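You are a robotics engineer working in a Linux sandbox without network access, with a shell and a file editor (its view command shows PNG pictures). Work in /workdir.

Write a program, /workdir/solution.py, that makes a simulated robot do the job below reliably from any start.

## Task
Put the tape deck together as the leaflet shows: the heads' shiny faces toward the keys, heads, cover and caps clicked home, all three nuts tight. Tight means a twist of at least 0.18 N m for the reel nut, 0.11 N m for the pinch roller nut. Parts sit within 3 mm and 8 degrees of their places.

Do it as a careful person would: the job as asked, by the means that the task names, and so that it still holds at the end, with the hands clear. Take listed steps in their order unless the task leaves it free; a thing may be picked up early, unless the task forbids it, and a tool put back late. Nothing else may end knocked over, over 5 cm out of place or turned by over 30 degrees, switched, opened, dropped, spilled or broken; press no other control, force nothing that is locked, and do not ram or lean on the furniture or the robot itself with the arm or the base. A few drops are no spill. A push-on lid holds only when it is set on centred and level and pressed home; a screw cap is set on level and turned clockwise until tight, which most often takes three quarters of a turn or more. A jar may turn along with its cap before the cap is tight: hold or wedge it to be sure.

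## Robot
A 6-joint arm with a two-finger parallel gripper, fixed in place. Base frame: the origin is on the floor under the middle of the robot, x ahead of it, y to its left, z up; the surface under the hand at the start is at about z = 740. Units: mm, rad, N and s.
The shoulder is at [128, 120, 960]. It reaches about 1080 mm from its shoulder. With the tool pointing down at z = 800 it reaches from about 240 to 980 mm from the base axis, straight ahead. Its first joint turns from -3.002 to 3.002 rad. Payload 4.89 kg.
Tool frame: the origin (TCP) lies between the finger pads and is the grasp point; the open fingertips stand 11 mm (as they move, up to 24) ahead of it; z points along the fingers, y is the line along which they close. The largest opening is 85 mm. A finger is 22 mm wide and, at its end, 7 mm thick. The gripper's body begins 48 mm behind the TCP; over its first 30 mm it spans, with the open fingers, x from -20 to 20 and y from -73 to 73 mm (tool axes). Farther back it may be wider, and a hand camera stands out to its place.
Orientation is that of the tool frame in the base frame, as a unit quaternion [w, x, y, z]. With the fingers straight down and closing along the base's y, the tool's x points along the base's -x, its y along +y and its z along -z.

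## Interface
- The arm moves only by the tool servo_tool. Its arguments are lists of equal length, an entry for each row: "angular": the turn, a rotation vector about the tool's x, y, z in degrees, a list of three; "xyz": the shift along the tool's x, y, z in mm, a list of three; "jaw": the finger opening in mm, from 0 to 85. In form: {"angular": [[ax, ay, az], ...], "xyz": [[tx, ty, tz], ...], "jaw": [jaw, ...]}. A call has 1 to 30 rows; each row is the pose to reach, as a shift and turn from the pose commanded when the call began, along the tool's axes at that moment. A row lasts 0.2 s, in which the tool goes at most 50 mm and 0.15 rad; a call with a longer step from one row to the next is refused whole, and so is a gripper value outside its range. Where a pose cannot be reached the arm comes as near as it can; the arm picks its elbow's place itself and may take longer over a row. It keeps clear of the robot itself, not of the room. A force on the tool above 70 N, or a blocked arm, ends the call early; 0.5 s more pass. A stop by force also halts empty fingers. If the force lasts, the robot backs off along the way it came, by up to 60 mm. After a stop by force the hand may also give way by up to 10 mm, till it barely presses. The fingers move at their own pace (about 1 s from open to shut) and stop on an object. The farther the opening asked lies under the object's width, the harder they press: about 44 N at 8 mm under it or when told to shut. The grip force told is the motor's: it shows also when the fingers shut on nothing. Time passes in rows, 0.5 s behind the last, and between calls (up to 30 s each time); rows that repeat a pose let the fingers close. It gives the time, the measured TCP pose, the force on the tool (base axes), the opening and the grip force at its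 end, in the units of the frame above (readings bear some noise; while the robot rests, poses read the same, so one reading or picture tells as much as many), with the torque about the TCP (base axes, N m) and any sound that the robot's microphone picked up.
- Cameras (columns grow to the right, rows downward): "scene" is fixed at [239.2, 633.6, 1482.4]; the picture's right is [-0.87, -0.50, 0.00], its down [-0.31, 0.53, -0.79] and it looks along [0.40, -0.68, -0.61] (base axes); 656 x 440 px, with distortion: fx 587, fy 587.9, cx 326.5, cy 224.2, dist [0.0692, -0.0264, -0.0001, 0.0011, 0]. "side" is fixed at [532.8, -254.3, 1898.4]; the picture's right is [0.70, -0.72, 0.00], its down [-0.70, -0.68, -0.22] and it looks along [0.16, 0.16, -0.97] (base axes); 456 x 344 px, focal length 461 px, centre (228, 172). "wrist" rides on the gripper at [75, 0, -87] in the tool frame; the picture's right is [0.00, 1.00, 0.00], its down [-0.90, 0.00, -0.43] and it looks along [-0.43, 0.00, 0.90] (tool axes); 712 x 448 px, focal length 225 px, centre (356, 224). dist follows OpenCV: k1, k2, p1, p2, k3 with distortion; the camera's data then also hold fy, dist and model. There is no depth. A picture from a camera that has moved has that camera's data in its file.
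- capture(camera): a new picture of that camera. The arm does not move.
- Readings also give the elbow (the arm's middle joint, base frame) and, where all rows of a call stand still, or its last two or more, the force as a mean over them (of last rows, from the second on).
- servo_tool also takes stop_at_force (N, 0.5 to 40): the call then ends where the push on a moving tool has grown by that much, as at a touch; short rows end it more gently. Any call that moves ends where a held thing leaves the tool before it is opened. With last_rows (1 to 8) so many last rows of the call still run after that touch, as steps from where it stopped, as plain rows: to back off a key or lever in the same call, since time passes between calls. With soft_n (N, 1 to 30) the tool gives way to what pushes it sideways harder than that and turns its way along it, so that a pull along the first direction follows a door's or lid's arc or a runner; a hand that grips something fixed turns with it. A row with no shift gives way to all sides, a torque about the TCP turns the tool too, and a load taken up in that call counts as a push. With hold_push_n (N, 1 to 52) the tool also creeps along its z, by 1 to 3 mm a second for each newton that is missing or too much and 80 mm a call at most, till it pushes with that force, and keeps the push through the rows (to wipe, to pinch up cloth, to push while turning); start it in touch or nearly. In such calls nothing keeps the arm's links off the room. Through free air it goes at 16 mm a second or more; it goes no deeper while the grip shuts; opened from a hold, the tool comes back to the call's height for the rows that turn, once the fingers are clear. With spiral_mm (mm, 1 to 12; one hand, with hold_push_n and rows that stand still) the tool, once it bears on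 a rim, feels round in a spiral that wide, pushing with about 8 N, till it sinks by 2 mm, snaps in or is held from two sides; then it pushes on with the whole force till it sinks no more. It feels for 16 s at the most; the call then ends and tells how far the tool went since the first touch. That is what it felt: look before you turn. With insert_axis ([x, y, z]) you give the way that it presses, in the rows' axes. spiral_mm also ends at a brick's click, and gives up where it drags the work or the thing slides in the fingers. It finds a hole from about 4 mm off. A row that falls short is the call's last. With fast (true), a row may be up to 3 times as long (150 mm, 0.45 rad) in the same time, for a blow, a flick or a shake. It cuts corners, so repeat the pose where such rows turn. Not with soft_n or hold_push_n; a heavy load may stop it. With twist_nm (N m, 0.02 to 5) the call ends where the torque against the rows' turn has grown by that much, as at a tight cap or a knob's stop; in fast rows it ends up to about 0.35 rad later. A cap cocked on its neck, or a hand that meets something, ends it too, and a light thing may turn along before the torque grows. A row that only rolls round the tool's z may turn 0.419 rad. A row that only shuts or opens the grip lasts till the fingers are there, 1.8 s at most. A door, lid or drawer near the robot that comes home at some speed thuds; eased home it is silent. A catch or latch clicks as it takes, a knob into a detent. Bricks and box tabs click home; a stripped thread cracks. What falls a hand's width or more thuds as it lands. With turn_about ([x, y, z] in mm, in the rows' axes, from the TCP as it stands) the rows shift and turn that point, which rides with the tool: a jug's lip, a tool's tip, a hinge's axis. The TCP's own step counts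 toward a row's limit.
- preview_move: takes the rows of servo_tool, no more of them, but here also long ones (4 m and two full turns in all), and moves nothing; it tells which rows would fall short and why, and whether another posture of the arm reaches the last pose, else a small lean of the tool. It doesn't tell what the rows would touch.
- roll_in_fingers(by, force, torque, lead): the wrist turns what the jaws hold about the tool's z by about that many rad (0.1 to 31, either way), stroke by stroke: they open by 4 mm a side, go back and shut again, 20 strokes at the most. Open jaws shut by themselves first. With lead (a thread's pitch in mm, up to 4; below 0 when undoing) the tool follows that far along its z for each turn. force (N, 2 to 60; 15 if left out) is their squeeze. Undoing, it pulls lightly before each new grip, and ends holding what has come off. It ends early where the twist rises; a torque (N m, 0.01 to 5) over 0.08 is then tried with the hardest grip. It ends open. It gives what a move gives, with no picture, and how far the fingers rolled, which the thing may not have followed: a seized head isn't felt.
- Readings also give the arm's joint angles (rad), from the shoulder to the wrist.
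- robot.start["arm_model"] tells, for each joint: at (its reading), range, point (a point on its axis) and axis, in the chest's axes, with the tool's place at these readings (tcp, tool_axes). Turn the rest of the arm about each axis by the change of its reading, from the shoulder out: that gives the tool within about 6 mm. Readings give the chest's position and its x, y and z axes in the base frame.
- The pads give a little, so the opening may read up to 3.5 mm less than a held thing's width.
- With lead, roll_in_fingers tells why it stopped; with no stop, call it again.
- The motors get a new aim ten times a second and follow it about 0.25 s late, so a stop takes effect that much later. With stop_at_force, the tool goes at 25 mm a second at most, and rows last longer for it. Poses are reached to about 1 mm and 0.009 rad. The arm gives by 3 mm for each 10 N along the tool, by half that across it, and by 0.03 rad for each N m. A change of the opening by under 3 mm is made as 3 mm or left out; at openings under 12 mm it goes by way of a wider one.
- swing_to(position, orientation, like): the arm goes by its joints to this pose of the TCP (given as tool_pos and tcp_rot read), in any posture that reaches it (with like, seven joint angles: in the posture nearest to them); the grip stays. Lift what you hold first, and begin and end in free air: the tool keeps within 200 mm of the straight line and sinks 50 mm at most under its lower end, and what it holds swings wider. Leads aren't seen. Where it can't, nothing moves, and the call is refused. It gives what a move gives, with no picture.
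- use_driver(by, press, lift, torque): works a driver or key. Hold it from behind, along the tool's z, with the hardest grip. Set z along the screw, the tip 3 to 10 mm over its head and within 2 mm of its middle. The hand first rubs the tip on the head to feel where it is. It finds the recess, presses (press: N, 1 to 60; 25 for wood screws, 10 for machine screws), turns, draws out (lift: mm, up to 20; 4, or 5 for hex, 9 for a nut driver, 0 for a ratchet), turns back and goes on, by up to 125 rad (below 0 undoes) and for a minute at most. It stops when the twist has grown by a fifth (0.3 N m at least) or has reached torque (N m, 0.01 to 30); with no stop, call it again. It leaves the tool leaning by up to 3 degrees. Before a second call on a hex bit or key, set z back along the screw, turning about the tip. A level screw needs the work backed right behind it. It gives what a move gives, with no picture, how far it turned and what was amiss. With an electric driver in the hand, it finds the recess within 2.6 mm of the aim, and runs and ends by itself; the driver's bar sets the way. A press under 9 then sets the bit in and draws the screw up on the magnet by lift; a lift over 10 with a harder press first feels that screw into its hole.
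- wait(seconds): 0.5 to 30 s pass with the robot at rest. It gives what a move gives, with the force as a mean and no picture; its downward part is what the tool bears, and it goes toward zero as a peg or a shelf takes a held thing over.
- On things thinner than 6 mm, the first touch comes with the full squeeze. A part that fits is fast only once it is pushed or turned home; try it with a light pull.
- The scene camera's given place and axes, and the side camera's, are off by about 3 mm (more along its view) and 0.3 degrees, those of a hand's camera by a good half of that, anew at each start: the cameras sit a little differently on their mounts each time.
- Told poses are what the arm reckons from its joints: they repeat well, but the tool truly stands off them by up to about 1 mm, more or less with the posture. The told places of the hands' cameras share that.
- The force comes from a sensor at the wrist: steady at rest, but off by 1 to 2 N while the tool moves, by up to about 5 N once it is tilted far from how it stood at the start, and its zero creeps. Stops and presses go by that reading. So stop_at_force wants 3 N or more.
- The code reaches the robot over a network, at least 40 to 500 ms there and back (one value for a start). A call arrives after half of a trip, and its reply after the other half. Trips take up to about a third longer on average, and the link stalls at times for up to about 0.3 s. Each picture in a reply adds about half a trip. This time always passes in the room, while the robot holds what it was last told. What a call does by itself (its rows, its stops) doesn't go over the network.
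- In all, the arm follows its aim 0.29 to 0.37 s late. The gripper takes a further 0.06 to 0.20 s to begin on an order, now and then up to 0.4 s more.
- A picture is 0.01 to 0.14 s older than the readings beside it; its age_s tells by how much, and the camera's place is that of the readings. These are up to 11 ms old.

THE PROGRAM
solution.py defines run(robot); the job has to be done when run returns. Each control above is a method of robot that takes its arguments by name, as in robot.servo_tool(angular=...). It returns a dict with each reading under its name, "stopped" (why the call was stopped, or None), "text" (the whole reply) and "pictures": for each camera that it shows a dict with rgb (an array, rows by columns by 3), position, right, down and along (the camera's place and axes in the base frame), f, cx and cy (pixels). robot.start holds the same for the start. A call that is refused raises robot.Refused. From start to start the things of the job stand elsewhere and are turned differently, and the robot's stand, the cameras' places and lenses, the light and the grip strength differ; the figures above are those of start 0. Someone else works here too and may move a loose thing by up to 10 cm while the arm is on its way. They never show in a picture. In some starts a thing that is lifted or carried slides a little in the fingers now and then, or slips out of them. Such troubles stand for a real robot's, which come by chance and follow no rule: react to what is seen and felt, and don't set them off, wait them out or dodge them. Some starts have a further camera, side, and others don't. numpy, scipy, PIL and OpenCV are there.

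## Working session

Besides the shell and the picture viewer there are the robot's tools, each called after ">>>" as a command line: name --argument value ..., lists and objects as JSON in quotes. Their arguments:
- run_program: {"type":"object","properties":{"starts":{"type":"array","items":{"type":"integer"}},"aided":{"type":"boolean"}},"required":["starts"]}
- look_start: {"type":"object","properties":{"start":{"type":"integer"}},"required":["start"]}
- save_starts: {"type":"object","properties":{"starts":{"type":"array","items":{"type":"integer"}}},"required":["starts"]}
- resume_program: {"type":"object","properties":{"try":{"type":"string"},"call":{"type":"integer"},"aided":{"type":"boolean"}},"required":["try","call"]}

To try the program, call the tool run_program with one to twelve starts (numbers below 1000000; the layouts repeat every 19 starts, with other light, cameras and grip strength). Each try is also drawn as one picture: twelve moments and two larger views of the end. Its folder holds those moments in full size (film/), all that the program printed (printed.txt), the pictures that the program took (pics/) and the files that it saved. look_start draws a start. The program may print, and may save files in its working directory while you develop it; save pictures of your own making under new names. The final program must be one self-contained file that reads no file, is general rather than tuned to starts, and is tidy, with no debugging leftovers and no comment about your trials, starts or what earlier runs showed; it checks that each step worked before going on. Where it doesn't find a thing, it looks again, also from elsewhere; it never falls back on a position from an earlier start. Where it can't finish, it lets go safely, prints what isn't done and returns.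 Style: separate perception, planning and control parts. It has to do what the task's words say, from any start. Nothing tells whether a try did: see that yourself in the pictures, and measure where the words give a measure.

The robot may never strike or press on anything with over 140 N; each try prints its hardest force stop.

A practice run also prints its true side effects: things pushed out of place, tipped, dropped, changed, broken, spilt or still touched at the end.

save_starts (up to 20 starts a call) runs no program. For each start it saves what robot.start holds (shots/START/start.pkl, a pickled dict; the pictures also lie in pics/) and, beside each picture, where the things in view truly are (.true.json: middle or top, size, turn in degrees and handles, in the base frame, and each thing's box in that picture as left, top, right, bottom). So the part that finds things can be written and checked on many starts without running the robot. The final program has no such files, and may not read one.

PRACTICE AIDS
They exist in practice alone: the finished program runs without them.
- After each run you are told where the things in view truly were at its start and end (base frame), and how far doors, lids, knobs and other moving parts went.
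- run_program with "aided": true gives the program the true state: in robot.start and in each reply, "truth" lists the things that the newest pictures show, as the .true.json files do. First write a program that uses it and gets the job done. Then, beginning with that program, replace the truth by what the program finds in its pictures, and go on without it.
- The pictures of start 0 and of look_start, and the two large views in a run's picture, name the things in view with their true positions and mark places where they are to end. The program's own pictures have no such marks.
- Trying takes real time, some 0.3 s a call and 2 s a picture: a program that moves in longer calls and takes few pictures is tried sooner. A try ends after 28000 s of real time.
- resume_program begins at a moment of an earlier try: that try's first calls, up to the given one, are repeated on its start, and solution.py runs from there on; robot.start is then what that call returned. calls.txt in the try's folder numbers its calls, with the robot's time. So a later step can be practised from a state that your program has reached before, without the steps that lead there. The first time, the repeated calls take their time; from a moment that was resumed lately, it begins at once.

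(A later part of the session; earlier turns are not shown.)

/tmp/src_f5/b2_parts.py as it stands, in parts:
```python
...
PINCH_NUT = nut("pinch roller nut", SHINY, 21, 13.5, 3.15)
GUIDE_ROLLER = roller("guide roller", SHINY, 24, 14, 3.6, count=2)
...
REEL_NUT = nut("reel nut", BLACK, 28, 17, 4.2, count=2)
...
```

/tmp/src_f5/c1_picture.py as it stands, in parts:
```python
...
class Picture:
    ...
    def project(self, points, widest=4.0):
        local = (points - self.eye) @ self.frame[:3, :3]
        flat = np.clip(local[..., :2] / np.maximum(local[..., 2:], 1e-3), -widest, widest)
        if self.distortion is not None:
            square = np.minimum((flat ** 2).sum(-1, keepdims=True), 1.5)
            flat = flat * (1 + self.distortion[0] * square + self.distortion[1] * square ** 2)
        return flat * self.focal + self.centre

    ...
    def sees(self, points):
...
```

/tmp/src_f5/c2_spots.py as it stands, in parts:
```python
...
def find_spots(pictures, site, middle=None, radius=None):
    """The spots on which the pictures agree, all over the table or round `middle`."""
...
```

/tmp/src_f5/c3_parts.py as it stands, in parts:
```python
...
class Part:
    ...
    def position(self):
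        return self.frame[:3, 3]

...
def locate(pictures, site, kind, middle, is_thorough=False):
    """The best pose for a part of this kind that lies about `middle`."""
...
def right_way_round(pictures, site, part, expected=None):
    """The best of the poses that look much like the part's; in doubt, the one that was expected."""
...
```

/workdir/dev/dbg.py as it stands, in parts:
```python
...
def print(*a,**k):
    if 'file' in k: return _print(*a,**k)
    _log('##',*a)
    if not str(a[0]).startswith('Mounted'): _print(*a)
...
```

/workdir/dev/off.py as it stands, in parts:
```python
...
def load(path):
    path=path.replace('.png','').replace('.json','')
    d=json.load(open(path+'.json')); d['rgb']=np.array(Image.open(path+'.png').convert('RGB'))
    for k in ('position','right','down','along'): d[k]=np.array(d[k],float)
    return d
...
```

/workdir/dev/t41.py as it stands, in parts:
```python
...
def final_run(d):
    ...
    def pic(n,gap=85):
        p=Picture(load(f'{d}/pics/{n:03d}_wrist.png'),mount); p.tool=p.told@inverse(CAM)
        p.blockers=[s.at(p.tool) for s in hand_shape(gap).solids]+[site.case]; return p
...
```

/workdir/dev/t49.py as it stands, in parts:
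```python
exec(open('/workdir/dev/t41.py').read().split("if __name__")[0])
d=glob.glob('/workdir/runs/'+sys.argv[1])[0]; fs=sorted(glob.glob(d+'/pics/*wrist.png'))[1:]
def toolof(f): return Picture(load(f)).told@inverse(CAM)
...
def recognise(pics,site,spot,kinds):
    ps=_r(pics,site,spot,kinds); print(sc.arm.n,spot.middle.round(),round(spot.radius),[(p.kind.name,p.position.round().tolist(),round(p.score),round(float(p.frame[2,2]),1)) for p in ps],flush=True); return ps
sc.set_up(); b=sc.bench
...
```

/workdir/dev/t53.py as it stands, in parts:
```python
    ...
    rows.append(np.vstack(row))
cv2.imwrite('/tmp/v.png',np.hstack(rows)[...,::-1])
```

>>> run_program --starts '[1024,1028,1029,1030,1031,1032,1033,1034,1035,1036,1037]'

```text
start 1024: the program ran to its end; ended at 1882 s after 663 calls; force stops 0; side effects: none; picture: runs/029_start1024/film.png
truly, at the start (base frame, mm): reel platter middle [717.0, 202.0, 754.0], turned -90.0 degrees; supply reel middle [813.0, 302.0, 755.0], turned -90.0 degrees; guide roller middle [607.0, 438.0, 747.0], turned -47.0 degrees; reel platter middle [717.0, -242.0, 754.0], turned -90.0 degrees; take-up reel middle [813.0, -342.0, 755.0], turned -90.0 degrees; guide roller middle [444.0, -140.0, 747.0], turned -107.0 degrees; capstan sleeve middle [547.0, 223.0, 759.0], turned 134.0 degrees; pinch roller middle [487.0, -85.0, 746.0], turned -174.0 degrees; reel nut middle [703.0, 325.0, 757.0], turned -90.0 degrees; roller cap middle [426.0, 148.0, 746.0], turned -50.0 degrees; reel nut middle [512.0, -246.0, 748.0], turned 3.0 degrees; roller cap middle [513.0, -343.0, 746.0], turned -130.0 degrees; erase head middle [511.0, 307.0, 748.0], turned -99.0 degrees; record head middle [525.0,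 258.0, 748.0], turned -155.0 degrees; playback head middle [615.0, 240.0, 757.0], turned -151.0 degrees; head cover middle [585.0, -310.0, 767.0], turned -90.0 degrees
truly, at the end (base frame, mm): reel platter middle [737.0, 51.0, 815.0], turned 135.0 degrees; supply reel middle [737.0, 51.0, 826.0], turned 90.0 degrees; guide roller middle [635.0, -147.0, 817.0], turned 165.0 degrees; reel platter middle [737.0, -92.0, 815.0], turned 58.0 degrees; take-up reel middle [737.0, -92.0, 826.0], turned 90.0 degrees; guide roller middle [635.0, 105.0, 817.0], turned 74.0 degrees; capstan sleeve middle [639.0, -86.0, 820.0], turned 12.0 degrees; pinch roller middle [614.0, -95.0, 816.0], turned 49.0 degrees; reel nut middle [737.0, 51.0, 840.0], turned 165.0 degrees; roller cap middle [635.0, 105.0, 831.0], turned -143.0 degrees; reel nut middle [737.0, -93.0, 840.0], turned -110.0 degrees; roller cap middle [635.0, -147.0, 831.0], turned -176.0 degrees; erase head middle [632.0, 27.0, 823.0], turned -90.0 degrees; record head middle [632.0, -1.0, 823.0], turned -90.0 degrees; playback head middle [632.0, -29.0, 822.0], turned -90.0 degrees; head cover middle [632.0, -1.0, 826.0], turned -90.0 degrees
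Mounted: erase head
Mounted: record head
Mounted: playback head
Mounted: head cover
Mounted: capstan sleeve
Mounted: pinch roller
Mounted: pinch roller nut
Mounted: left guide roller
Mounted: right guide roller
Mounted: left roller cap
Mounted: right roller cap
Mounted: left reel platter
Again: the reel platter has moved
Mounted: right reel platter
Mounted: supply reel
Mounted: take-up reel
Mounted: left reel nut
Mounted: right reel nut
The tape deck is together.

start 1028: the program ran to its end; ended at 1890 s after 666 calls; force stops 0; side effects: none; picture: runs/029_start1028/film.png
truly, at the start (base frame, mm): reel platter middle [767.0, 302.0, 754.0], turned -90.0 degrees; supply reel middle [863.0, 402.0, 755.0], turned -90.0 degrees; guide roller middle [687.0, 533.0, 747.0], turned -27.0 degrees; reel platter middle [767.0, -142.0, 754.0], turned -90.0 degrees; take-up reel middle [863.0, -242.0, 755.0], turned -90.0 degrees; guide roller middle [642.0, -329.0, 752.0], turned -32.0 degrees; capstan sleeve middle [669.0, 357.0, 759.0], turned 88.0 degrees; pinch roller middle [603.0, -243.0, 755.0], turned 36.0 degrees; reel nut middle [753.0, 425.0, 757.0], turned -90.0 degrees; roller cap middle [612.0, 299.0, 755.0], turned -73.0 degrees; reel nut middle [753.0, -265.0, 757.0], turned -90.0 degrees; roller cap middle [597.0, -293.0, 755.0], turned 107.0 degrees; erase head middle [663.0, 288.0, 757.0], turned 91.0 degrees; record head middle [543.0, 366.0, 748.0], turned -82.0 degrees; playback head middle [598.0, 384.0, 757.0], turned 70.0 degrees; head cover middle [547.0, -149.0, 761.0], turned -2.0 degrees
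truly, at the end (base frame, mm): reel platter middle [787.0, 151.0, 815.0], turned 136.0 degrees; supply reel middle [787.0, 152.0, 826.0], turned 90.0 degrees; guide roller middle [685.0, 205.0, 817.0], turned 148.0 degrees; reel platter middle [787.0, 7.0, 815.0], turned 57.0 degrees; take-up reel middle [787.0, 8.0, 826.0], turned 90.0 degrees; guide roller middle [685.0, -46.0, 817.0], turned -5.0 degrees; capstan sleeve middle [689.0, 14.0, 820.0], turned 146.0 degrees; pinch roller middle [662.0, 6.0, 816.0], turned -92.0 degrees; reel nut middle [787.0, 151.0, 840.0], turned 172.0 degrees; roller cap middle [685.0, 206.0, 831.0], turned 73.0 degrees; reel nut middle [787.0, 7.0, 840.0], turned 159.0 degrees; roller cap middle [685.0, -46.0, 831.0], turned -81.0 degrees; erase head middle [682.0, 127.0, 822.0], turned -90.0 degrees; record head middle [682.0, 99.0, 822.0], turned -90.0 degrees; playback head middle [682.0, 72.0, 822.0], turned -90.0 degrees; head cover middle [682.0, 100.0, 826.0], turned 90.0 degrees
Again: the erase head left the fingers
Mounted: record head
Mounted: erase head
Mounted: playback head
Mounted: head cover
Mounted: capstan sleeve
Mounted: pinch roller
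Mounted: pinch roller nut
Mounted: left guide roller
Mounted: right guide roller
Mounted: left roller cap
Mounted: right roller cap
Mounted: left reel platter
Mounted: right reel platter
Mounted: supply reel
Mounted: take-up reel
Mounted: left reel nut
Mounted: right reel nut
The tape deck is together.

start 1029: the program ran to its end; ended at 1875 s after 683 calls; force stops 0; side effects: none; picture: runs/029_start1029/film.png
truly, at the start (base frame, mm): reel platter middle [435.0, 650.0, 754.0], turned -45.0 degrees; supply reel middle [432.0, 788.0, 755.0], turned -45.0 degrees; guide roller middle [176.0, 714.0, 747.0], turned -126.0 degrees; reel platter middle [749.0, 336.0, 754.0], turned -45.0 degrees; take-up reel middle [887.0, 333.0, 755.0], turned -45.0 degrees; guide roller middle [813.0, 109.0, 747.0], turned -170.0 degrees; capstan sleeve middle [362.0, 532.0, 759.0], turned -72.0 degrees; pinch roller middle [505.0, 106.0, 746.0], turned -168.0 degrees; reel nut middle [338.0, 727.0, 757.0], turned -45.0 degrees; roller cap middle [308.0, 626.0, 755.0], turned 48.0 degrees; reel nut middle [826.0, 239.0, 757.0], turned -45.0 degrees; roller cap middle [543.0, 244.0, 746.0], turned -147.0 degrees; erase head middle [268.0, 553.0, 750.0], turned -143.0 degrees; record head middle [220.0, 593.0, 748.0], turned 119.0 degrees; playback head middle [344.0, 443.0, 748.0], turned 64.0 degrees; head cover middle [704.0, 194.0, 767.0], turned -45.0 degrees
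truly, at the end (base frame, mm): reel platter middle [555.0, 558.0, 815.0], turned 179.0 degrees; supply reel middle [555.0, 557.0, 826.0], turned 135.0 degrees; guide roller middle [445.0, 524.0, 817.0], turned 82.0 degrees; reel platter middle [657.0, 457.0, 815.0], turned -179.0 degrees; take-up reel middle [657.0, 457.0, 826.0], turned -45.0 degrees; guide roller middle [623.0, 346.0, 817.0], turned 159.0 degrees; capstan sleeve middle [584.0, 391.0, 820.0], turned -101.0 degrees; pinch roller middle [571.0, 367.0, 816.0], turned 158.0 degrees; reel nut middle [555.0, 558.0, 840.0], turned -106.0 degrees; roller cap middle [445.0, 524.0, 831.0], turned 45.0 degrees; reel nut middle [657.0, 456.0, 840.0], turned -141.0 degrees; roller cap middle [623.0, 346.0, 831.0], turned 125.0 degrees; erase head middle [498.0, 467.0, 823.0], turned -45.0 degrees; record head middle [518.0, 447.0, 822.0], turned -45.0 degrees; playback head middle [538.0, 427.0, 822.0], turned -45.0 degrees; head cover middle [518.0, 447.0, 826.0], turned -45.0 degrees
Mounted: erase head
Again: the record head left the fingers
Mounted: record head
Mounted: playback head
Mounted: head cover
Mounted: capstan sleeve
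Mounted: pinch roller
Mounted: pinch roller nut
Mounted: left guide roller
Mounted: right guide roller
Again: the roller cap left the fingers
Mounted: left roller cap
Mounted: right roller cap
Mounted: left reel platter
Mounted: right reel platter
Mounted: supply reel
Mounted: take-up reel
Mounted: left reel nut
Mounted: right reel nut
The tape deck is together.

start 1030: the program ran to its end; ended at 1493 s after 670 calls; force stops 0; side effects: none; picture: runs/029_start1030/film.png
truly, at the start (base frame, mm): reel platter middle [817.0, 202.0, 754.0], turned -90.0 degrees; supply reel middle [913.0, 302.0, 755.0], turned -90.0 degrees; guide roller middle [654.0, 387.0, 752.0], turned 171.0 degrees; reel platter middle [594.0, -131.0, 745.0], turned -28.0 degrees; take-up reel middle [913.0, -342.0, 755.0], turned -90.0 degrees; guide roller middle [677.0, -446.0, 747.0], turned -109.0 degrees; capstan sleeve middle [636.0, 139.0, 750.0], turned -117.0 degrees; pinch roller middle [745.0, -275.0, 755.0], turned -90.0 degrees; reel nut middle [803.0, 325.0, 757.0], turned -90.0 degrees; roller cap middle [543.0, 210.0, 746.0], turned 90.0 degrees; reel nut middle [707.0, -400.0, 757.0], turned 87.0 degrees; roller cap middle [784.0, -206.0, 755.0], turned 87.0 degrees; erase head middle [598.0, 190.0, 748.0], turned -40.0 degrees; record head middle [597.0, 123.0, 748.0], turned 49.0 degrees; playback head middle [674.0, 160.0, 757.0], turned 151.0 degrees; head cover middle [655.0, -328.0, 761.0], turned -25.0 degrees
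truly, at the end (base frame, mm): reel platter middle [817.0, 202.0, 754.0], turned -90.0 degrees; supply reel middle [913.0, 302.0, 755.0], turned -90.0 degrees; guide roller middle [654.0, 388.0, 752.0], turned 171.0 degrees; reel platter middle [594.0, -131.0, 745.0], turned -28.0 degrees; take-up reel middle [913.0, -342.0, 755.0], turned -90.0 degrees; guide roller middle [736.0, 106.0, 817.0], turned 56.0 degrees; capstan sleeve middle [739.0, -86.0, 820.0], turned -42.0 degrees; pinch roller middle [713.0, -94.0, 816.0], turned 164.0 degrees; reel nut middle [803.0, 325.0, 757.0], turned -90.0 degrees; roller cap middle [543.0, 210.0, 746.0], turned 90.0 degrees; reel nut middle [786.0, -395.0, 757.0], turned 94.0 degrees; roller cap middle [784.0, -206.0, 755.0], turned 87.0 degrees; erase head middle [732.0, 28.0, 823.0], turned -90.0 degrees; playback head middle [732.0, -28.0, 822.0], turned -90.0 degrees; head cover middle [732.0, 0.0, 826.0], turned 90.0 degrees; pinch roller nut middle [713.0, -94.0, 830.0], turned 64.0 degrees
Mounted: erase head
Mounted: record head
Again: the playback head left the fingers
Mounted: playback head
Mounted: head cover
Mounted: capstan sleeve
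Mounted: pinch roller
Again: the pinch roller nut has moved
Mounted: pinch roller nut
Mounted: left guide roller
Stopped: the guide roller was not found
Not done: right guide roller, left roller cap, right roller cap, left reel platter, right reel platter, supply reel, take-up reel, left reel nut, right reel nut

start 1031: the program ran to its end; ended at 1748 s after 614 calls; force stops 0; side effects: none; picture: runs/029_start1031/film.png
truly, at the start (base frame, mm): reel platter middle [767.0, 202.0, 754.0], turned -90.0 degrees; supply reel middle [863.0, 302.0, 755.0], turned -90.0 degrees; guide roller middle [666.0, 376.0, 756.0], turned -113.0 degrees; reel platter middle [458.0, -104.0, 745.0], turned -50.0 degrees; take-up reel middle [863.0, -342.0, 755.0], turned -90.0 degrees; guide roller middle [635.0, -444.0, 747.0], turned 106.0 degrees; capstan sleeve middle [615.0, 220.0, 759.0], turned 77.0 degrees; pinch roller middle [640.0, -211.0, 755.0], turned -55.0 degrees; reel nut middle [753.0, 325.0, 757.0], turned -90.0 degrees; roller cap middle [557.0, 184.0, 746.0], turned 135.0 degrees; reel nut middle [583.0, -376.0, 752.0], turned -138.0 degrees; roller cap middle [562.0, -243.0, 746.0], turned -126.0 degrees; erase head middle [579.0, 287.0, 748.0], turned -80.0 degrees; record head middle [655.0, 173.0, 757.0], turned 4.0 degrees; playback head middle [604.0, 322.0, 757.0], turned -179.0 degrees; head cover middle [635.0, -310.0, 767.0], turned -90.0 degrees
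truly, at the end (base frame, mm): reel platter middle [787.0, 53.0, 815.0], turned 58.0 degrees; supply reel middle [787.0, 52.0, 826.0], turned -90.0 degrees; guide roller middle [685.0, 106.0, 817.0], turned 53.0 degrees; reel platter middle [787.0, -92.0, 815.0], turned -154.0 degrees; take-up reel middle [786.0, -92.0, 826.0], turned 90.0 degrees; guide roller middle [685.0, -146.0, 817.0], turned -80.0 degrees; capstan sleeve middle [689.0, -86.0, 820.0], turned 131.0 degrees; pinch roller middle [663.0, -94.0, 816.0], turned -97.0 degrees; reel nut middle [787.0, 53.0, 840.0], turned 167.0 degrees; roller cap middle [685.0, 106.0, 831.0], turned -15.0 degrees; reel nut middle [787.0, -91.0, 840.0], turned -80.0 degrees; roller cap middle [685.0, -146.0, 831.0], turned 112.0 degrees; erase head middle [682.0, 28.0, 823.0], turned -90.0 degrees; record head middle [682.0, 1.0, 823.0], turned -90.0 degrees; playback head middle [682.0, -28.0, 822.0], turned -90.0 degrees; head cover middle [682.0, 0.0, 826.0], turned -90.0 degrees
Mounted: erase head
Mounted: record head
Mounted: playback head
Mounted: head cover
Mounted: capstan sleeve
Mounted: pinch roller
Mounted: pinch roller nut
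Mounted: left guide roller
Mounted: right guide roller
Mounted: left roller cap
Mounted: right roller cap
Mounted: left reel platter
Mounted: right reel platter
Mounted: supply reel
Mounted: take-up reel
Mounted: left reel nut
Mounted: right reel nut
The tape deck is together.

start 1032: the program ran to its end; ended at 2122 s after 745 calls; force stops 0; side effects: none; picture: runs/029_start1032/film.png
truly, at the start (base frame, mm): reel platter middle [817.0, 252.0, 754.0], turned -90.0 degrees; supply reel middle [913.0, 352.0, 755.0], turned -90.0 degrees; guide roller middle [648.0, 403.0, 756.0], turned 8.0 degrees; reel platter middle [817.0, -192.0, 754.0], turned -90.0 degrees; take-up reel middle [913.0, -292.0, 755.0], turned -90.0 degrees; guide roller middle [633.0, -216.0, 751.0], turned 82.0 degrees; capstan sleeve middle [654.0, 229.0, 759.0], turned -151.0 degrees; pinch roller middle [745.0, -225.0, 755.0], turned -90.0 degrees; reel nut middle [803.0, 375.0, 757.0], turned -90.0 degrees; roller cap middle [530.0, 270.0, 746.0], turned 74.0 degrees; reel nut middle [756.0, -159.0, 757.0], turned 90.0 degrees; roller cap middle [655.0, -378.0, 750.0], turned -150.0 degrees; erase head middle [706.0, 290.0, 757.0], turned 20.0 degrees; record head middle [599.0, 250.0, 748.0], turned -180.0 degrees; playback head middle [712.0, 351.0, 757.0], turned -20.0 degrees; head cover middle [589.0, -56.0, 757.0], turned 76.0 degrees
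truly, at the end (base frame, mm): reel platter middle [837.0, 103.0, 815.0], turned 134.0 degrees; supply reel middle [836.0, 103.0, 826.0], turned -90.0 degrees; guide roller middle [734.0, 157.0, 817.0], turned 6.0 degrees; reel platter middle [837.0, -41.0, 815.0], turned 123.0 degrees; take-up reel middle [837.0, -41.0, 826.0], turned 90.0 degrees; guide roller middle [735.0, -95.0, 817.0], turned -102.0 degrees; capstan sleeve middle [739.0, -35.0, 820.0], turned 27.0 degrees; pinch roller middle [713.0, -43.0, 816.0], turned -92.0 degrees; reel nut middle [837.0, 103.0, 840.0], turned 166.0 degrees; roller cap middle [735.0, 157.0, 831.0], turned -104.0 degrees; reel nut middle [837.0, -41.0, 840.0], turned -113.0 degrees; roller cap middle [735.0, -95.0, 831.0], turned -159.0 degrees; erase head middle [732.0, 79.0, 822.0], turned -90.0 degrees; record head middle [732.0, 51.0, 823.0], turned -90.0 degrees; playback head middle [732.0, 23.0, 822.0], turned -90.0 degrees; head cover middle [732.0, 51.0, 826.0], turned -90.0 degrees
Mounted: erase head
Mounted: record head
Mounted: playback head
Mounted: head cover
Mounted: capstan sleeve
Mounted: pinch roller
Mounted: pinch roller nut
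Mounted: left guide roller
Mounted: right guide roller
Mounted: left roller cap
Mounted: right roller cap
Mounted: left reel platter
Mounted: right reel platter
Mounted: supply reel
Mounted: take-up reel
Again: the left reel nut would not go on
Mounted: left reel nut
Mounted: right reel nut
The tape deck is together.

start 1033: the program ran to its end; ended at 1927 s after 709 calls; force stops 0; side effects: none; picture: runs/029_start1033/film.png
truly, at the start (base frame, mm): reel platter middle [400.0, 756.0, 754.0], turned -45.0 degrees; supply reel middle [397.0, 894.0, 755.0], turned -45.0 degrees; guide roller middle [125.0, 559.0, 747.0], turned 139.0 degrees; reel platter middle [713.0, 442.0, 754.0], turned -45.0 degrees; take-up reel middle [852.0, 439.0, 755.0], turned -45.0 degrees; guide roller middle [764.0, 290.0, 756.0], turned -45.0 degrees; capstan sleeve middle [241.0, 701.0, 759.0], turned 72.0 degrees; pinch roller middle [489.0, 303.0, 746.0], turned 174.0 degrees; reel nut middle [303.0, 833.0, 757.0], turned -45.0 degrees; roller cap middle [283.0, 547.0, 746.0], turned 128.0 degrees; reel nut middle [758.0, 205.0, 748.0], turned 23.0 degrees; roller cap middle [725.0, 329.0, 755.0], turned -45.0 degrees; erase head middle [337.0, 639.0, 757.0], turned -175.0 degrees; record head middle [281.0, 653.0, 757.0], turned -138.0 degrees; playback head middle [301.0, 616.0, 757.0], turned -126.0 degrees; head cover middle [604.0, 250.0, 756.0], turned -53.0 degrees
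truly, at the end (base frame, mm): reel platter middle [519.0, 665.0, 815.0], turned -169.0 degrees; supply reel middle [520.0, 665.0, 826.0], turned -45.0 degrees; guide roller middle [409.0, 631.0, 817.0], turned -61.0 degrees; reel platter middle [621.0, 562.0, 815.0], turned 164.0 degrees; take-up reel middle [621.0, 563.0, 826.0], turned 135.0 degrees; guide roller middle [587.0, 453.0, 817.0], turned -103.0 degrees; capstan sleeve middle [547.0, 498.0, 820.0], turned -37.0 degrees; pinch roller middle [534.0, 473.0, 816.0], turned 165.0 degrees; reel nut middle [519.0, 664.0, 840.0], turned -102.0 degrees; roller cap middle [409.0, 630.0, 831.0], turned -82.0 degrees; reel nut middle [621.0, 563.0, 840.0], turned -176.0 degrees; roller cap middle [587.0, 452.0, 831.0], turned -180.0 degrees; erase head middle [462.0, 573.0, 822.0], turned -45.0 degrees; record head middle [482.0, 553.0, 822.0], turned -45.0 degrees; playback head middle [501.0, 534.0, 822.0], turned -45.0 degrees; head cover middle [482.0, 553.0, 826.0], turned -45.0 degrees
Mounted: erase head
Mounted: record head
Mounted: playback head
Mounted: head cover
Again: the capstan sleeve left the fingers
Mounted: capstan sleeve
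Mounted: pinch roller
Mounted: pinch roller nut
Mounted: left guide roller
Mounted: right guide roller
Mounted: left roller cap
Mounted: right roller cap
Mounted: left reel platter
Mounted: right reel platter
Again: the supply reel left the fingers
Mounted: supply reel
Mounted: take-up reel
Mounted: left reel nut
Mounted: right reel nut
The tape deck is together.

start 1034: the program ran to its end; ended at 1947 s after 733 calls; force stops 0; side effects: none; picture: runs/029_start1034/film.png
truly, at the start (base frame, mm): reel platter middle [717.0, 252.0, 754.0], turned -90.0 degrees; supply reel middle [813.0, 352.0, 755.0], turned -90.0 degrees; guide roller middle [550.0, 452.0, 747.0], turned 118.0 degrees; reel platter middle [717.0, -192.0, 754.0], turned -90.0 degrees; take-up reel middle [813.0, -292.0, 755.0], turned -90.0 degrees; guide roller middle [548.0, -222.0, 756.0], turned 126.0 degrees; capstan sleeve middle [507.0, 232.0, 750.0], turned -158.0 degrees; pinch roller middle [551.0, -314.0, 755.0], turned -64.0 degrees; reel nut middle [703.0, 375.0, 757.0], turned -90.0 degrees; roller cap middle [572.0, 223.0, 755.0], turned 23.0 degrees; reel nut middle [612.0, -395.0, 748.0], turned 10.0 degrees; roller cap middle [612.0, -340.0, 755.0], turned 75.0 degrees; erase head middle [531.0, 288.0, 749.0], turned 158.0 degrees; record head middle [491.0, 167.0, 748.0], turned 45.0 degrees; playback head middle [516.0, 383.0, 748.0], turned 104.0 degrees; head cover middle [487.0, -27.0, 755.0], turned 38.0 degrees
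truly, at the end (base frame, mm): reel platter middle [737.0, 101.0, 815.0], turned 134.0 degrees; supply reel middle [737.0, 101.0, 826.0], turned -90.0 degrees; guide roller middle [635.0, 156.0, 817.0], turned -60.0 degrees; reel platter middle [737.0, -43.0, 815.0], turned 90.0 degrees; take-up reel middle [737.0, -43.0, 826.0], turned -90.0 degrees; guide roller middle [635.0, -96.0, 817.0], turned -10.0 degrees; capstan sleeve middle [639.0, -37.0, 820.0], turned -97.0 degrees; pinch roller middle [614.0, -44.0, 816.0], turned -76.0 degrees; reel nut middle [737.0, 102.0, 840.0], turned 165.0 degrees; roller cap middle [635.0, 156.0, 831.0], turned -161.0 degrees; reel nut middle [737.0, -42.0, 840.0], turned 159.0 degrees; roller cap middle [635.0, -96.0, 831.0], turned -15.0 degrees; erase head middle [632.0, 78.0, 822.0], turned -90.0 degrees; record head middle [632.0, 49.0, 822.0], turned -90.0 degrees; playback head middle [632.0, 21.0, 822.0], turned -90.0 degrees; head cover middle [632.0, 50.0, 826.0], turned 90.0 degrees
Mounted: erase head
Again: the playback head is not on its seat
Mounted: record head
Mounted: playback head
Mounted: head cover
Mounted: capstan sleeve
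Mounted: pinch roller
Mounted: pinch roller nut
Mounted: left guide roller
Mounted: right guide roller
Mounted: left roller cap
Mounted: right roller cap
Mounted: left reel platter
Mounted: right reel platter
Mounted: supply reel
Mounted: take-up reel
Mounted: left reel nut
Mounted: right reel nut
The tape deck is together.

start 1035: the program ran to its end; ended at 1875 s after 658 calls; force stops 0; side effects: none; picture: runs/029_start1035/film.png
truly, at the start (base frame, mm): reel platter middle [717.0, 252.0, 754.0], turned -90.0 degrees; supply reel middle [813.0, 352.0, 755.0], turned -90.0 degrees; guide roller middle [429.0, 386.0, 747.0], turned 106.0 degrees; reel platter middle [717.0, -192.0, 754.0], turned -90.0 degrees; take-up reel middle [813.0, -292.0, 755.0], turned -90.0 degrees; guide roller middle [419.0, -194.0, 747.0], turned -162.0 degrees; capstan sleeve middle [477.0, 183.0, 750.0], turned 158.0 degrees; pinch roller middle [466.0, -79.0, 746.0], turned -6.0 degrees; reel nut middle [703.0, 375.0, 757.0], turned -90.0 degrees; roller cap middle [613.0, 264.0, 755.0], turned 155.0 degrees; reel nut middle [559.0, -379.0, 753.0], turned -152.0 degrees; roller cap middle [537.0, -270.0, 750.0], turned -114.0 degrees; erase head middle [520.0, 239.0, 748.0], turned 102.0 degrees; record head middle [508.0, 304.0, 748.0], turned 44.0 degrees; playback head middle [612.0, 217.0, 757.0], turned -100.0 degrees; head cover middle [481.0, -145.0, 756.0], turned -153.0 degrees
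truly, at the end (base frame, mm): reel platter middle [737.0, 102.0, 815.0], turned 131.0 degrees; supply reel middle [737.0, 102.0, 826.0], turned 90.0 degrees; guide roller middle [635.0, 156.0, 817.0], turned -52.0 degrees; reel platter middle [737.0, -43.0, 815.0], turned 104.0 degrees; take-up reel middle [737.0, -42.0, 826.0], turned -90.0 degrees; guide roller middle [636.0, -96.0, 817.0], turned 49.0 degrees; capstan sleeve middle [639.0, -36.0, 820.0], turned -134.0 degrees; pinch roller middle [614.0, -44.0, 816.0], turned -67.0 degrees; reel nut middle [737.0, 102.0, 840.0], turned 168.0 degrees; roller cap middle [635.0, 156.0, 831.0], turned 15.0 degrees; reel nut middle [737.0, -42.0, 840.0], turned 7.0 degrees; roller cap middle [636.0, -96.0, 831.0], turned 179.0 degrees; erase head middle [632.0, 78.0, 822.0], turned -90.0 degrees; record head middle [632.0, 49.0, 822.0], turned -90.0 degrees; playback head middle [632.0, 21.0, 822.0], turned -90.0 degrees; head cover middle [632.0, 50.0, 826.0], turned 90.0 degrees
Mounted: erase head
Mounted: record head
Mounted: playback head
Mounted: head cover
Mounted: capstan sleeve
Mounted: pinch roller
Mounted: pinch roller nut
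Mounted: left guide roller
Mounted: right guide roller
Again: the roller cap has moved
Mounted: left roller cap
Mounted: right roller cap
Mounted: left reel platter
Mounted: right reel platter
Mounted: supply reel
Mounted: take-up reel
Mounted: left reel nut
Mounted: right reel nut
The tape deck is together.

start 1036: the program ran to its end; ended at 2012 s after 689 calls; force stops 0; side effects: none; picture: runs/029_start1036/film.png
truly, at the start (base frame, mm): reel platter middle [667.0, 202.0, 754.0], turned -90.0 degrees; supply reel middle [763.0, 302.0, 755.0], turned -90.0 degrees; guide roller middle [574.0, 426.0, 747.0], turned 121.0 degrees; reel platter middle [667.0, -242.0, 754.0], turned -90.0 degrees; take-up reel middle [763.0, -342.0, 755.0], turned -90.0 degrees; guide roller middle [439.0, -304.0, 747.0], turned 152.0 degrees; capstan sleeve middle [443.0, 148.0, 750.0], turned 54.0 degrees; pinch roller middle [519.0, -413.0, 755.0], turned -85.0 degrees; reel nut middle [653.0, 325.0, 757.0], turned -90.0 degrees; roller cap middle [595.0, 290.0, 755.0], turned -90.0 degrees; reel nut middle [653.0, -365.0, 757.0], turned -90.0 degrees; roller cap middle [424.0, -139.0, 746.0], turned -27.0 degrees; erase head middle [555.0, 162.0, 757.0], turned -30.0 degrees; record head middle [448.0, 198.0, 748.0], turned -102.0 degrees; playback head middle [478.0, 294.0, 748.0], turned 26.0 degrees; head cover middle [474.0, -57.0, 757.0], turned 87.0 degrees
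truly, at the end (base frame, mm): reel platter middle [687.0, 53.0, 815.0], turned 87.0 degrees; supply reel middle [687.0, 53.0, 826.0], turned 90.0 degrees; guide roller middle [585.0, 107.0, 817.0], turned 104.0 degrees; reel platter middle [687.0, -91.0, 815.0], turned 82.0 degrees; take-up reel middle [687.0, -91.0, 826.0], turned -91.0 degrees; guide roller middle [585.0, -145.0, 817.0], turned 46.0 degrees; capstan sleeve middle [589.0, -85.0, 820.0], turned 115.0 degrees; pinch roller middle [563.0, -93.0, 816.0], turned 59.0 degrees; reel nut middle [687.0, 53.0, 840.0], turned 161.0 degrees; roller cap middle [585.0, 107.0, 831.0], turned 16.0 degrees; reel nut middle [687.0, -91.0, 840.0], turned 163.0 degrees; roller cap middle [585.0, -145.0, 831.0], turned -134.0 degrees; erase head middle [582.0, 29.0, 823.0], turned -90.0 degrees; record head middle [582.0, 0.0, 822.0], turned -90.0 degrees; playback head middle [582.0, -28.0, 822.0], turned -90.0 degrees; head cover middle [582.0, 1.0, 826.0], turned -90.0 degrees
Mounted: erase head
Mounted: record head
Mounted: playback head
Mounted: head cover
Mounted: capstan sleeve
Mounted: pinch roller
Mounted: pinch roller nut
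Again: the guide roller left the fingers
Mounted: left guide roller
Mounted: right guide roller
Mounted: left roller cap
Mounted: right roller cap
Mounted: left reel platter
Mounted: right reel platter
Mounted: supply reel
Mounted: take-up reel
Mounted: left reel nut
Mounted: right reel nut
The tape deck is together.

start 1037: the program ran to its end; ended at 1986 s after 736 calls; force stops 0; side effects: none; picture: runs/029_start1037/film.png
truly, at the start (base frame, mm): reel platter middle [717.0, 152.0, 754.0], turned -90.0 degrees; supply reel middle [813.0, 252.0, 755.0], turned -90.0 degrees; guide roller middle [361.0, 261.0, 747.0], turned -126.0 degrees; reel platter middle [717.0, -292.0, 754.0], turned -90.0 degrees; take-up reel middle [813.0, -392.0, 755.0], turned -90.0 degrees; guide roller middle [612.0, -500.0, 747.0], turned -130.0 degrees; capstan sleeve middle [645.0, 175.0, 759.0], turned -90.0 degrees; pinch roller middle [498.0, -374.0, 746.0], turned 141.0 degrees; reel nut middle [703.0, 275.0, 757.0], turned -90.0 degrees; roller cap middle [525.0, 63.0, 746.0], turned 157.0 degrees; reel nut middle [703.0, -415.0, 757.0], turned -90.0 degrees; roller cap middle [532.0, -421.0, 749.0], turned -91.0 degrees; erase head middle [523.0, 171.0, 748.0], turned 65.0 degrees; record head middle [559.0, 272.0, 757.0], turned -142.0 degrees; playback head middle [511.0, 111.0, 748.0], turned 134.0 degrees; head cover middle [585.0, -360.0, 767.0], turned -90.0 degrees
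truly, at the end (base frame, mm): reel platter middle [737.0, 3.0, 815.0], turned 120.0 degrees; supply reel middle [738.0, 2.0, 826.0], turned 90.0 degrees; guide roller middle [635.0, 56.0, 817.0], turned -11.0 degrees; reel platter middle [737.0, -142.0, 815.0], turned 91.0 degrees; take-up reel middle [737.0, -142.0, 826.0], turned 90.0 degrees; guide roller middle [635.0, -195.0, 817.0], turned -160.0 degrees; capstan sleeve middle [639.0, -135.0, 820.0], turned -32.0 degrees; pinch roller middle [613.0, -144.0, 816.0], turned 166.0 degrees; reel nut middle [737.0, 2.0, 840.0], turned 130.0 degrees; roller cap middle [635.0, 56.0, 831.0], turned 69.0 degrees; reel nut middle [737.0, -142.0, 840.0], turned 165.0 degrees; roller cap middle [635.0, -196.0, 831.0], turned 108.0 degrees; erase head middle [632.0, -21.0, 822.0], turned -90.0 degrees; record head middle [632.0, -50.0, 822.0], turned -90.0 degrees; playback head middle [632.0, -78.0, 822.0], turned -90.0 degrees; head cover middle [632.0, -50.0, 826.0], turned -90.0 degrees
Mounted: erase head
Again: the fingers did not get hold of the record head
Again: the fingers did not get hold of the record head
Again: the fingers did not get hold of the record head
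Again: the fingers did not get hold of the record head
Again: the fingers did not get hold of the record head
Again: the fingers did not get hold of the record head
Mounted: record head
Mounted: playback head
Mounted: head cover
Mounted: capstan sleeve
Mounted: pinch roller
Mounted: pinch roller nut
Again: the guide roller has moved
Mounted: left guide roller
Mounted: right guide roller
Mounted: left roller cap
Mounted: right roller cap
Mounted: left reel platter
Mounted: right reel platter
Mounted: supply reel
Mounted: take-up reel
Mounted: left reel nut
Mounted: right reel nut
The tape deck is together.
```

```bash
cd /workdir; cat > dev/t58.py <<'E'
exec(open('/workdir/dev/t41.py').read().split("if __name__")[0])
name='029_start1030'; site,pic=final_run(name); d='/workdir/runs/'+name
P=np.array([654,387.5,752.]); ims=[]
for f in sorted(glob.glob(d+'/pics/*wrist.png'))[1:]:
    n=int(os.path.basename(f)[:3]); j=json.load(open(f[:-3]+'json')); e=np.array(j['position']); v=P-e
    if np.linalg.norm(v)<340 and v@j['along']>0.55*np.linalg.norm(v):
        q=pic(n)
        if q.sees(P[None]).all():
            u,w=q.project(P[None])[0].round().astype(int); dist=np.linalg.norm(v); h=int(45*150/dist)
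            im=cv2.resize(np.pad(q.rgb,((90,90),(90,90),(0,0)))[w+90-h:w+90+h,u+90-h:u+90+h],(150,150),interpolation=cv2.INTER_CUBIC)
            cv2.putText(im,f'{n} {dist:.0f}',(2,14),0,.5,(255,0,0),1); ims.append(im)
print(len(ims)); ims=ims[:60]; ims+=[np.zeros_like(ims[0])]*(-len(ims)%10)
cv2.imwrite('/tmp/v.png',np.vstack([np.hstack(ims[i:i+10]) for i in range(0,len(ims),10)])[...,::-1])
E
(python3 dev/t49.py 029_start1030 > /tmp/a.txt 2>&1 & python3 dev/t58.py; wait); cat /tmp/a.txt
```

```text
23
19 [ 680. -446.  746.] 13 [('guide roller', [677.0, -446.0, 747.0], 139, 1.0)]
22 [ 655. -331.  753.] 62 [('head cover', [656.0, -326.0, 765.0], 623, 0.9), ('pinch roller nut', [637.0, -263.0, 751.0], 45, 0.8)]
25 [ 709. -401.  755.] 17 []
28 [ 746. -276.  755.] 19 [('pinch roller', [746.0, -275.0, 756.0], 174, 1.0)]
31 [ 784. -205.  755.] 10 [('roller cap', [785.0, -206.0, 755.0], 103, 1.0)]
34 [ 911. -341.  755.] 65 [('take-up reel', [913.0, -342.0, 755.0], 1110, 1.0)]
37 [ 595. -130.  746.] 30 [('reel platter', [595.0, -130.0, 745.0], 385, 1.0)]
40 [597. 120. 746.] 15 [('record head', [600.0, 120.0, 748.0], 159, -0.0)]
43 [544. 211. 746.] 10 [('roller cap', [544.0, 211.0, 746.0], 94, 1.0)]
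46 [596. 191. 746.] 12 [('erase head', [596.0, 188.0, 748.0], 134, -0.0)]
49 [639. 139. 747.] 10 [('capstan sleeve', [637.0, 139.0, 750.0], 71, 1.0)]
52 [679. 158. 755.] 15 [('playback head', [678.0, 163.0, 757.0], 189, -0.0)]
55 [818. 203. 755.] 28 [('reel platter', [818.0, 202.0, 754.0], 317, 1.0)]
58 [915. 302. 755.] 67 [('supply reel', [914.0, 302.0, 755.0], 1565, 1.0)]
61 [806. 326. 755.] 16 [('reel nut', [804.0, 325.0, 758.0], 136, 1.0)]
64 [660. 387. 747.] 12 []
   replay off 64 79
   replay off 65 80
   replay off 66 79
67 [ 750. -649.  746.] 17 []
clutter [([660.0, 387.0, 747.0], 12), ([800.0, -591.0, 746.0], 123), ([750.0, -649.0, 746.0], 17)] missing ['guide roller', 'reel nut'] 67
```

View /tmp/v.png

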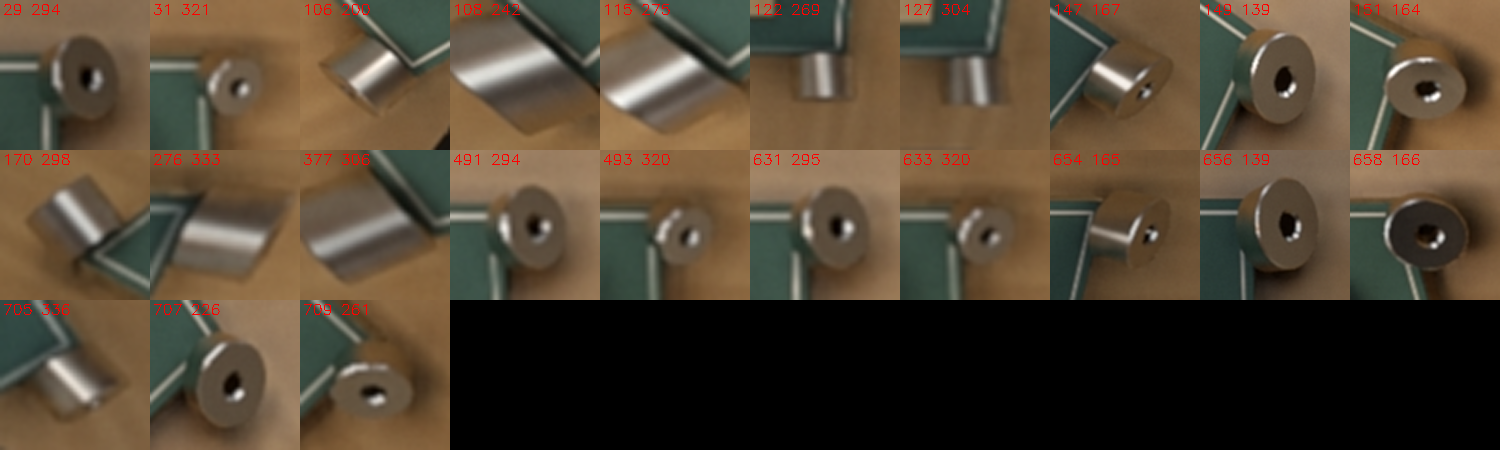

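```bash
cd /workdir; cat > dev/t59.py <<'E'
exec(open('/workdir/dev/t41.py').read().split("if __name__")[0])
site,pic=final_run('029_start1030')
for ns in ((147,149,151),(654,656,658)):
    ps=[pic(n) for n in ns]
    print([(s.middle.round(),round(s.radius),len(s.cells)) for s in find_spots(ps,site,np.array([660,387,747.]),42)])
    for th in (False,True):
      for k in (GUIDE_ROLLER,PINCH_NUT,REEL_NUT):
        p=right_way_round(ps,site,locate(ps,site,k,np.array([660,387,747.]),th))
        print(ns,th,k.name,p.position.round(1),p.frame[:3,2].round(2),f'e{p.edges:.2f} c{p.colour:.2f} cl{p.clarity:.2f} sc{p.score:.0f}',p.is_sure,p.is_plain)
E
python3 dev/t59.py
```

```text
[(array([661., 386., 747.]), 11, 54)]
(147, 149, 151) False guide roller [654.8 387.4 753.2] [-0.01  0.53  0.85] e0.49 c-0.42 cl0.42 sc48 False False
(147, 149, 151) False pinch roller nut [661.7 388.6 750.4] [-0.96 -0.22  0.16] e0.22 c-0.39 cl-0.05 sc-5 False False
(147, 149, 151) False reel nut [658.  390.7 753.2] [ 0.99  0.12 -0.06] e0.20 c-0.69 cl-0.30 sc-63 False False
(147, 149, 151) True guide roller [654.8 387.4 753.2] [-0.01  0.53  0.85] e0.49 c-0.42 cl0.42 sc48 False False
(147, 149, 151) True pinch roller nut [658.3 388.  754.2] [-0.55  0.5   0.67] e0.22 c-0.39 cl-0.00 sc-0 False False
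(147, 149, 151) True reel nut [657.8 388.3 756.8] [-0.44 -0.89  0.12] e0.12 c-0.70 cl-0.47 sc-71 False False
[(array([660., 386., 748.]), 12, 76)]
(654, 656, 658) False guide roller [655.1 388.  752.6] [0.06 0.58 0.82] e0.44 c-0.55 cl0.28 sc31 False False
(654, 656, 658) False pinch roller nut [660.  389.  749.5] [ 1.    0.03 -0.06] e0.21 c-0.47 cl-0.07 sc-8 False False
(654, 656, 658) False reel nut [656.9 387.1 752. ] [-0.06  0.63  0.78] e0.26 c-0.37 cl-0.09 sc-17 False False
(654, 656, 658) True guide roller [655.1 388.  752.6] [0.06 0.58 0.82] e0.44 c-0.55 cl0.28 sc31 False False
(654, 656, 658) True pinch roller nut [654.3 384.1 752.5] [0.13 0.78 0.62] e0.25 c-0.14 cl0.10 sc9 False False
(654, 656, 658) True reel nut [656.2 385.1 754. ] [-0.03  0.83  0.56] e0.21 c-0.36 cl-0.16 sc-28 False False
```

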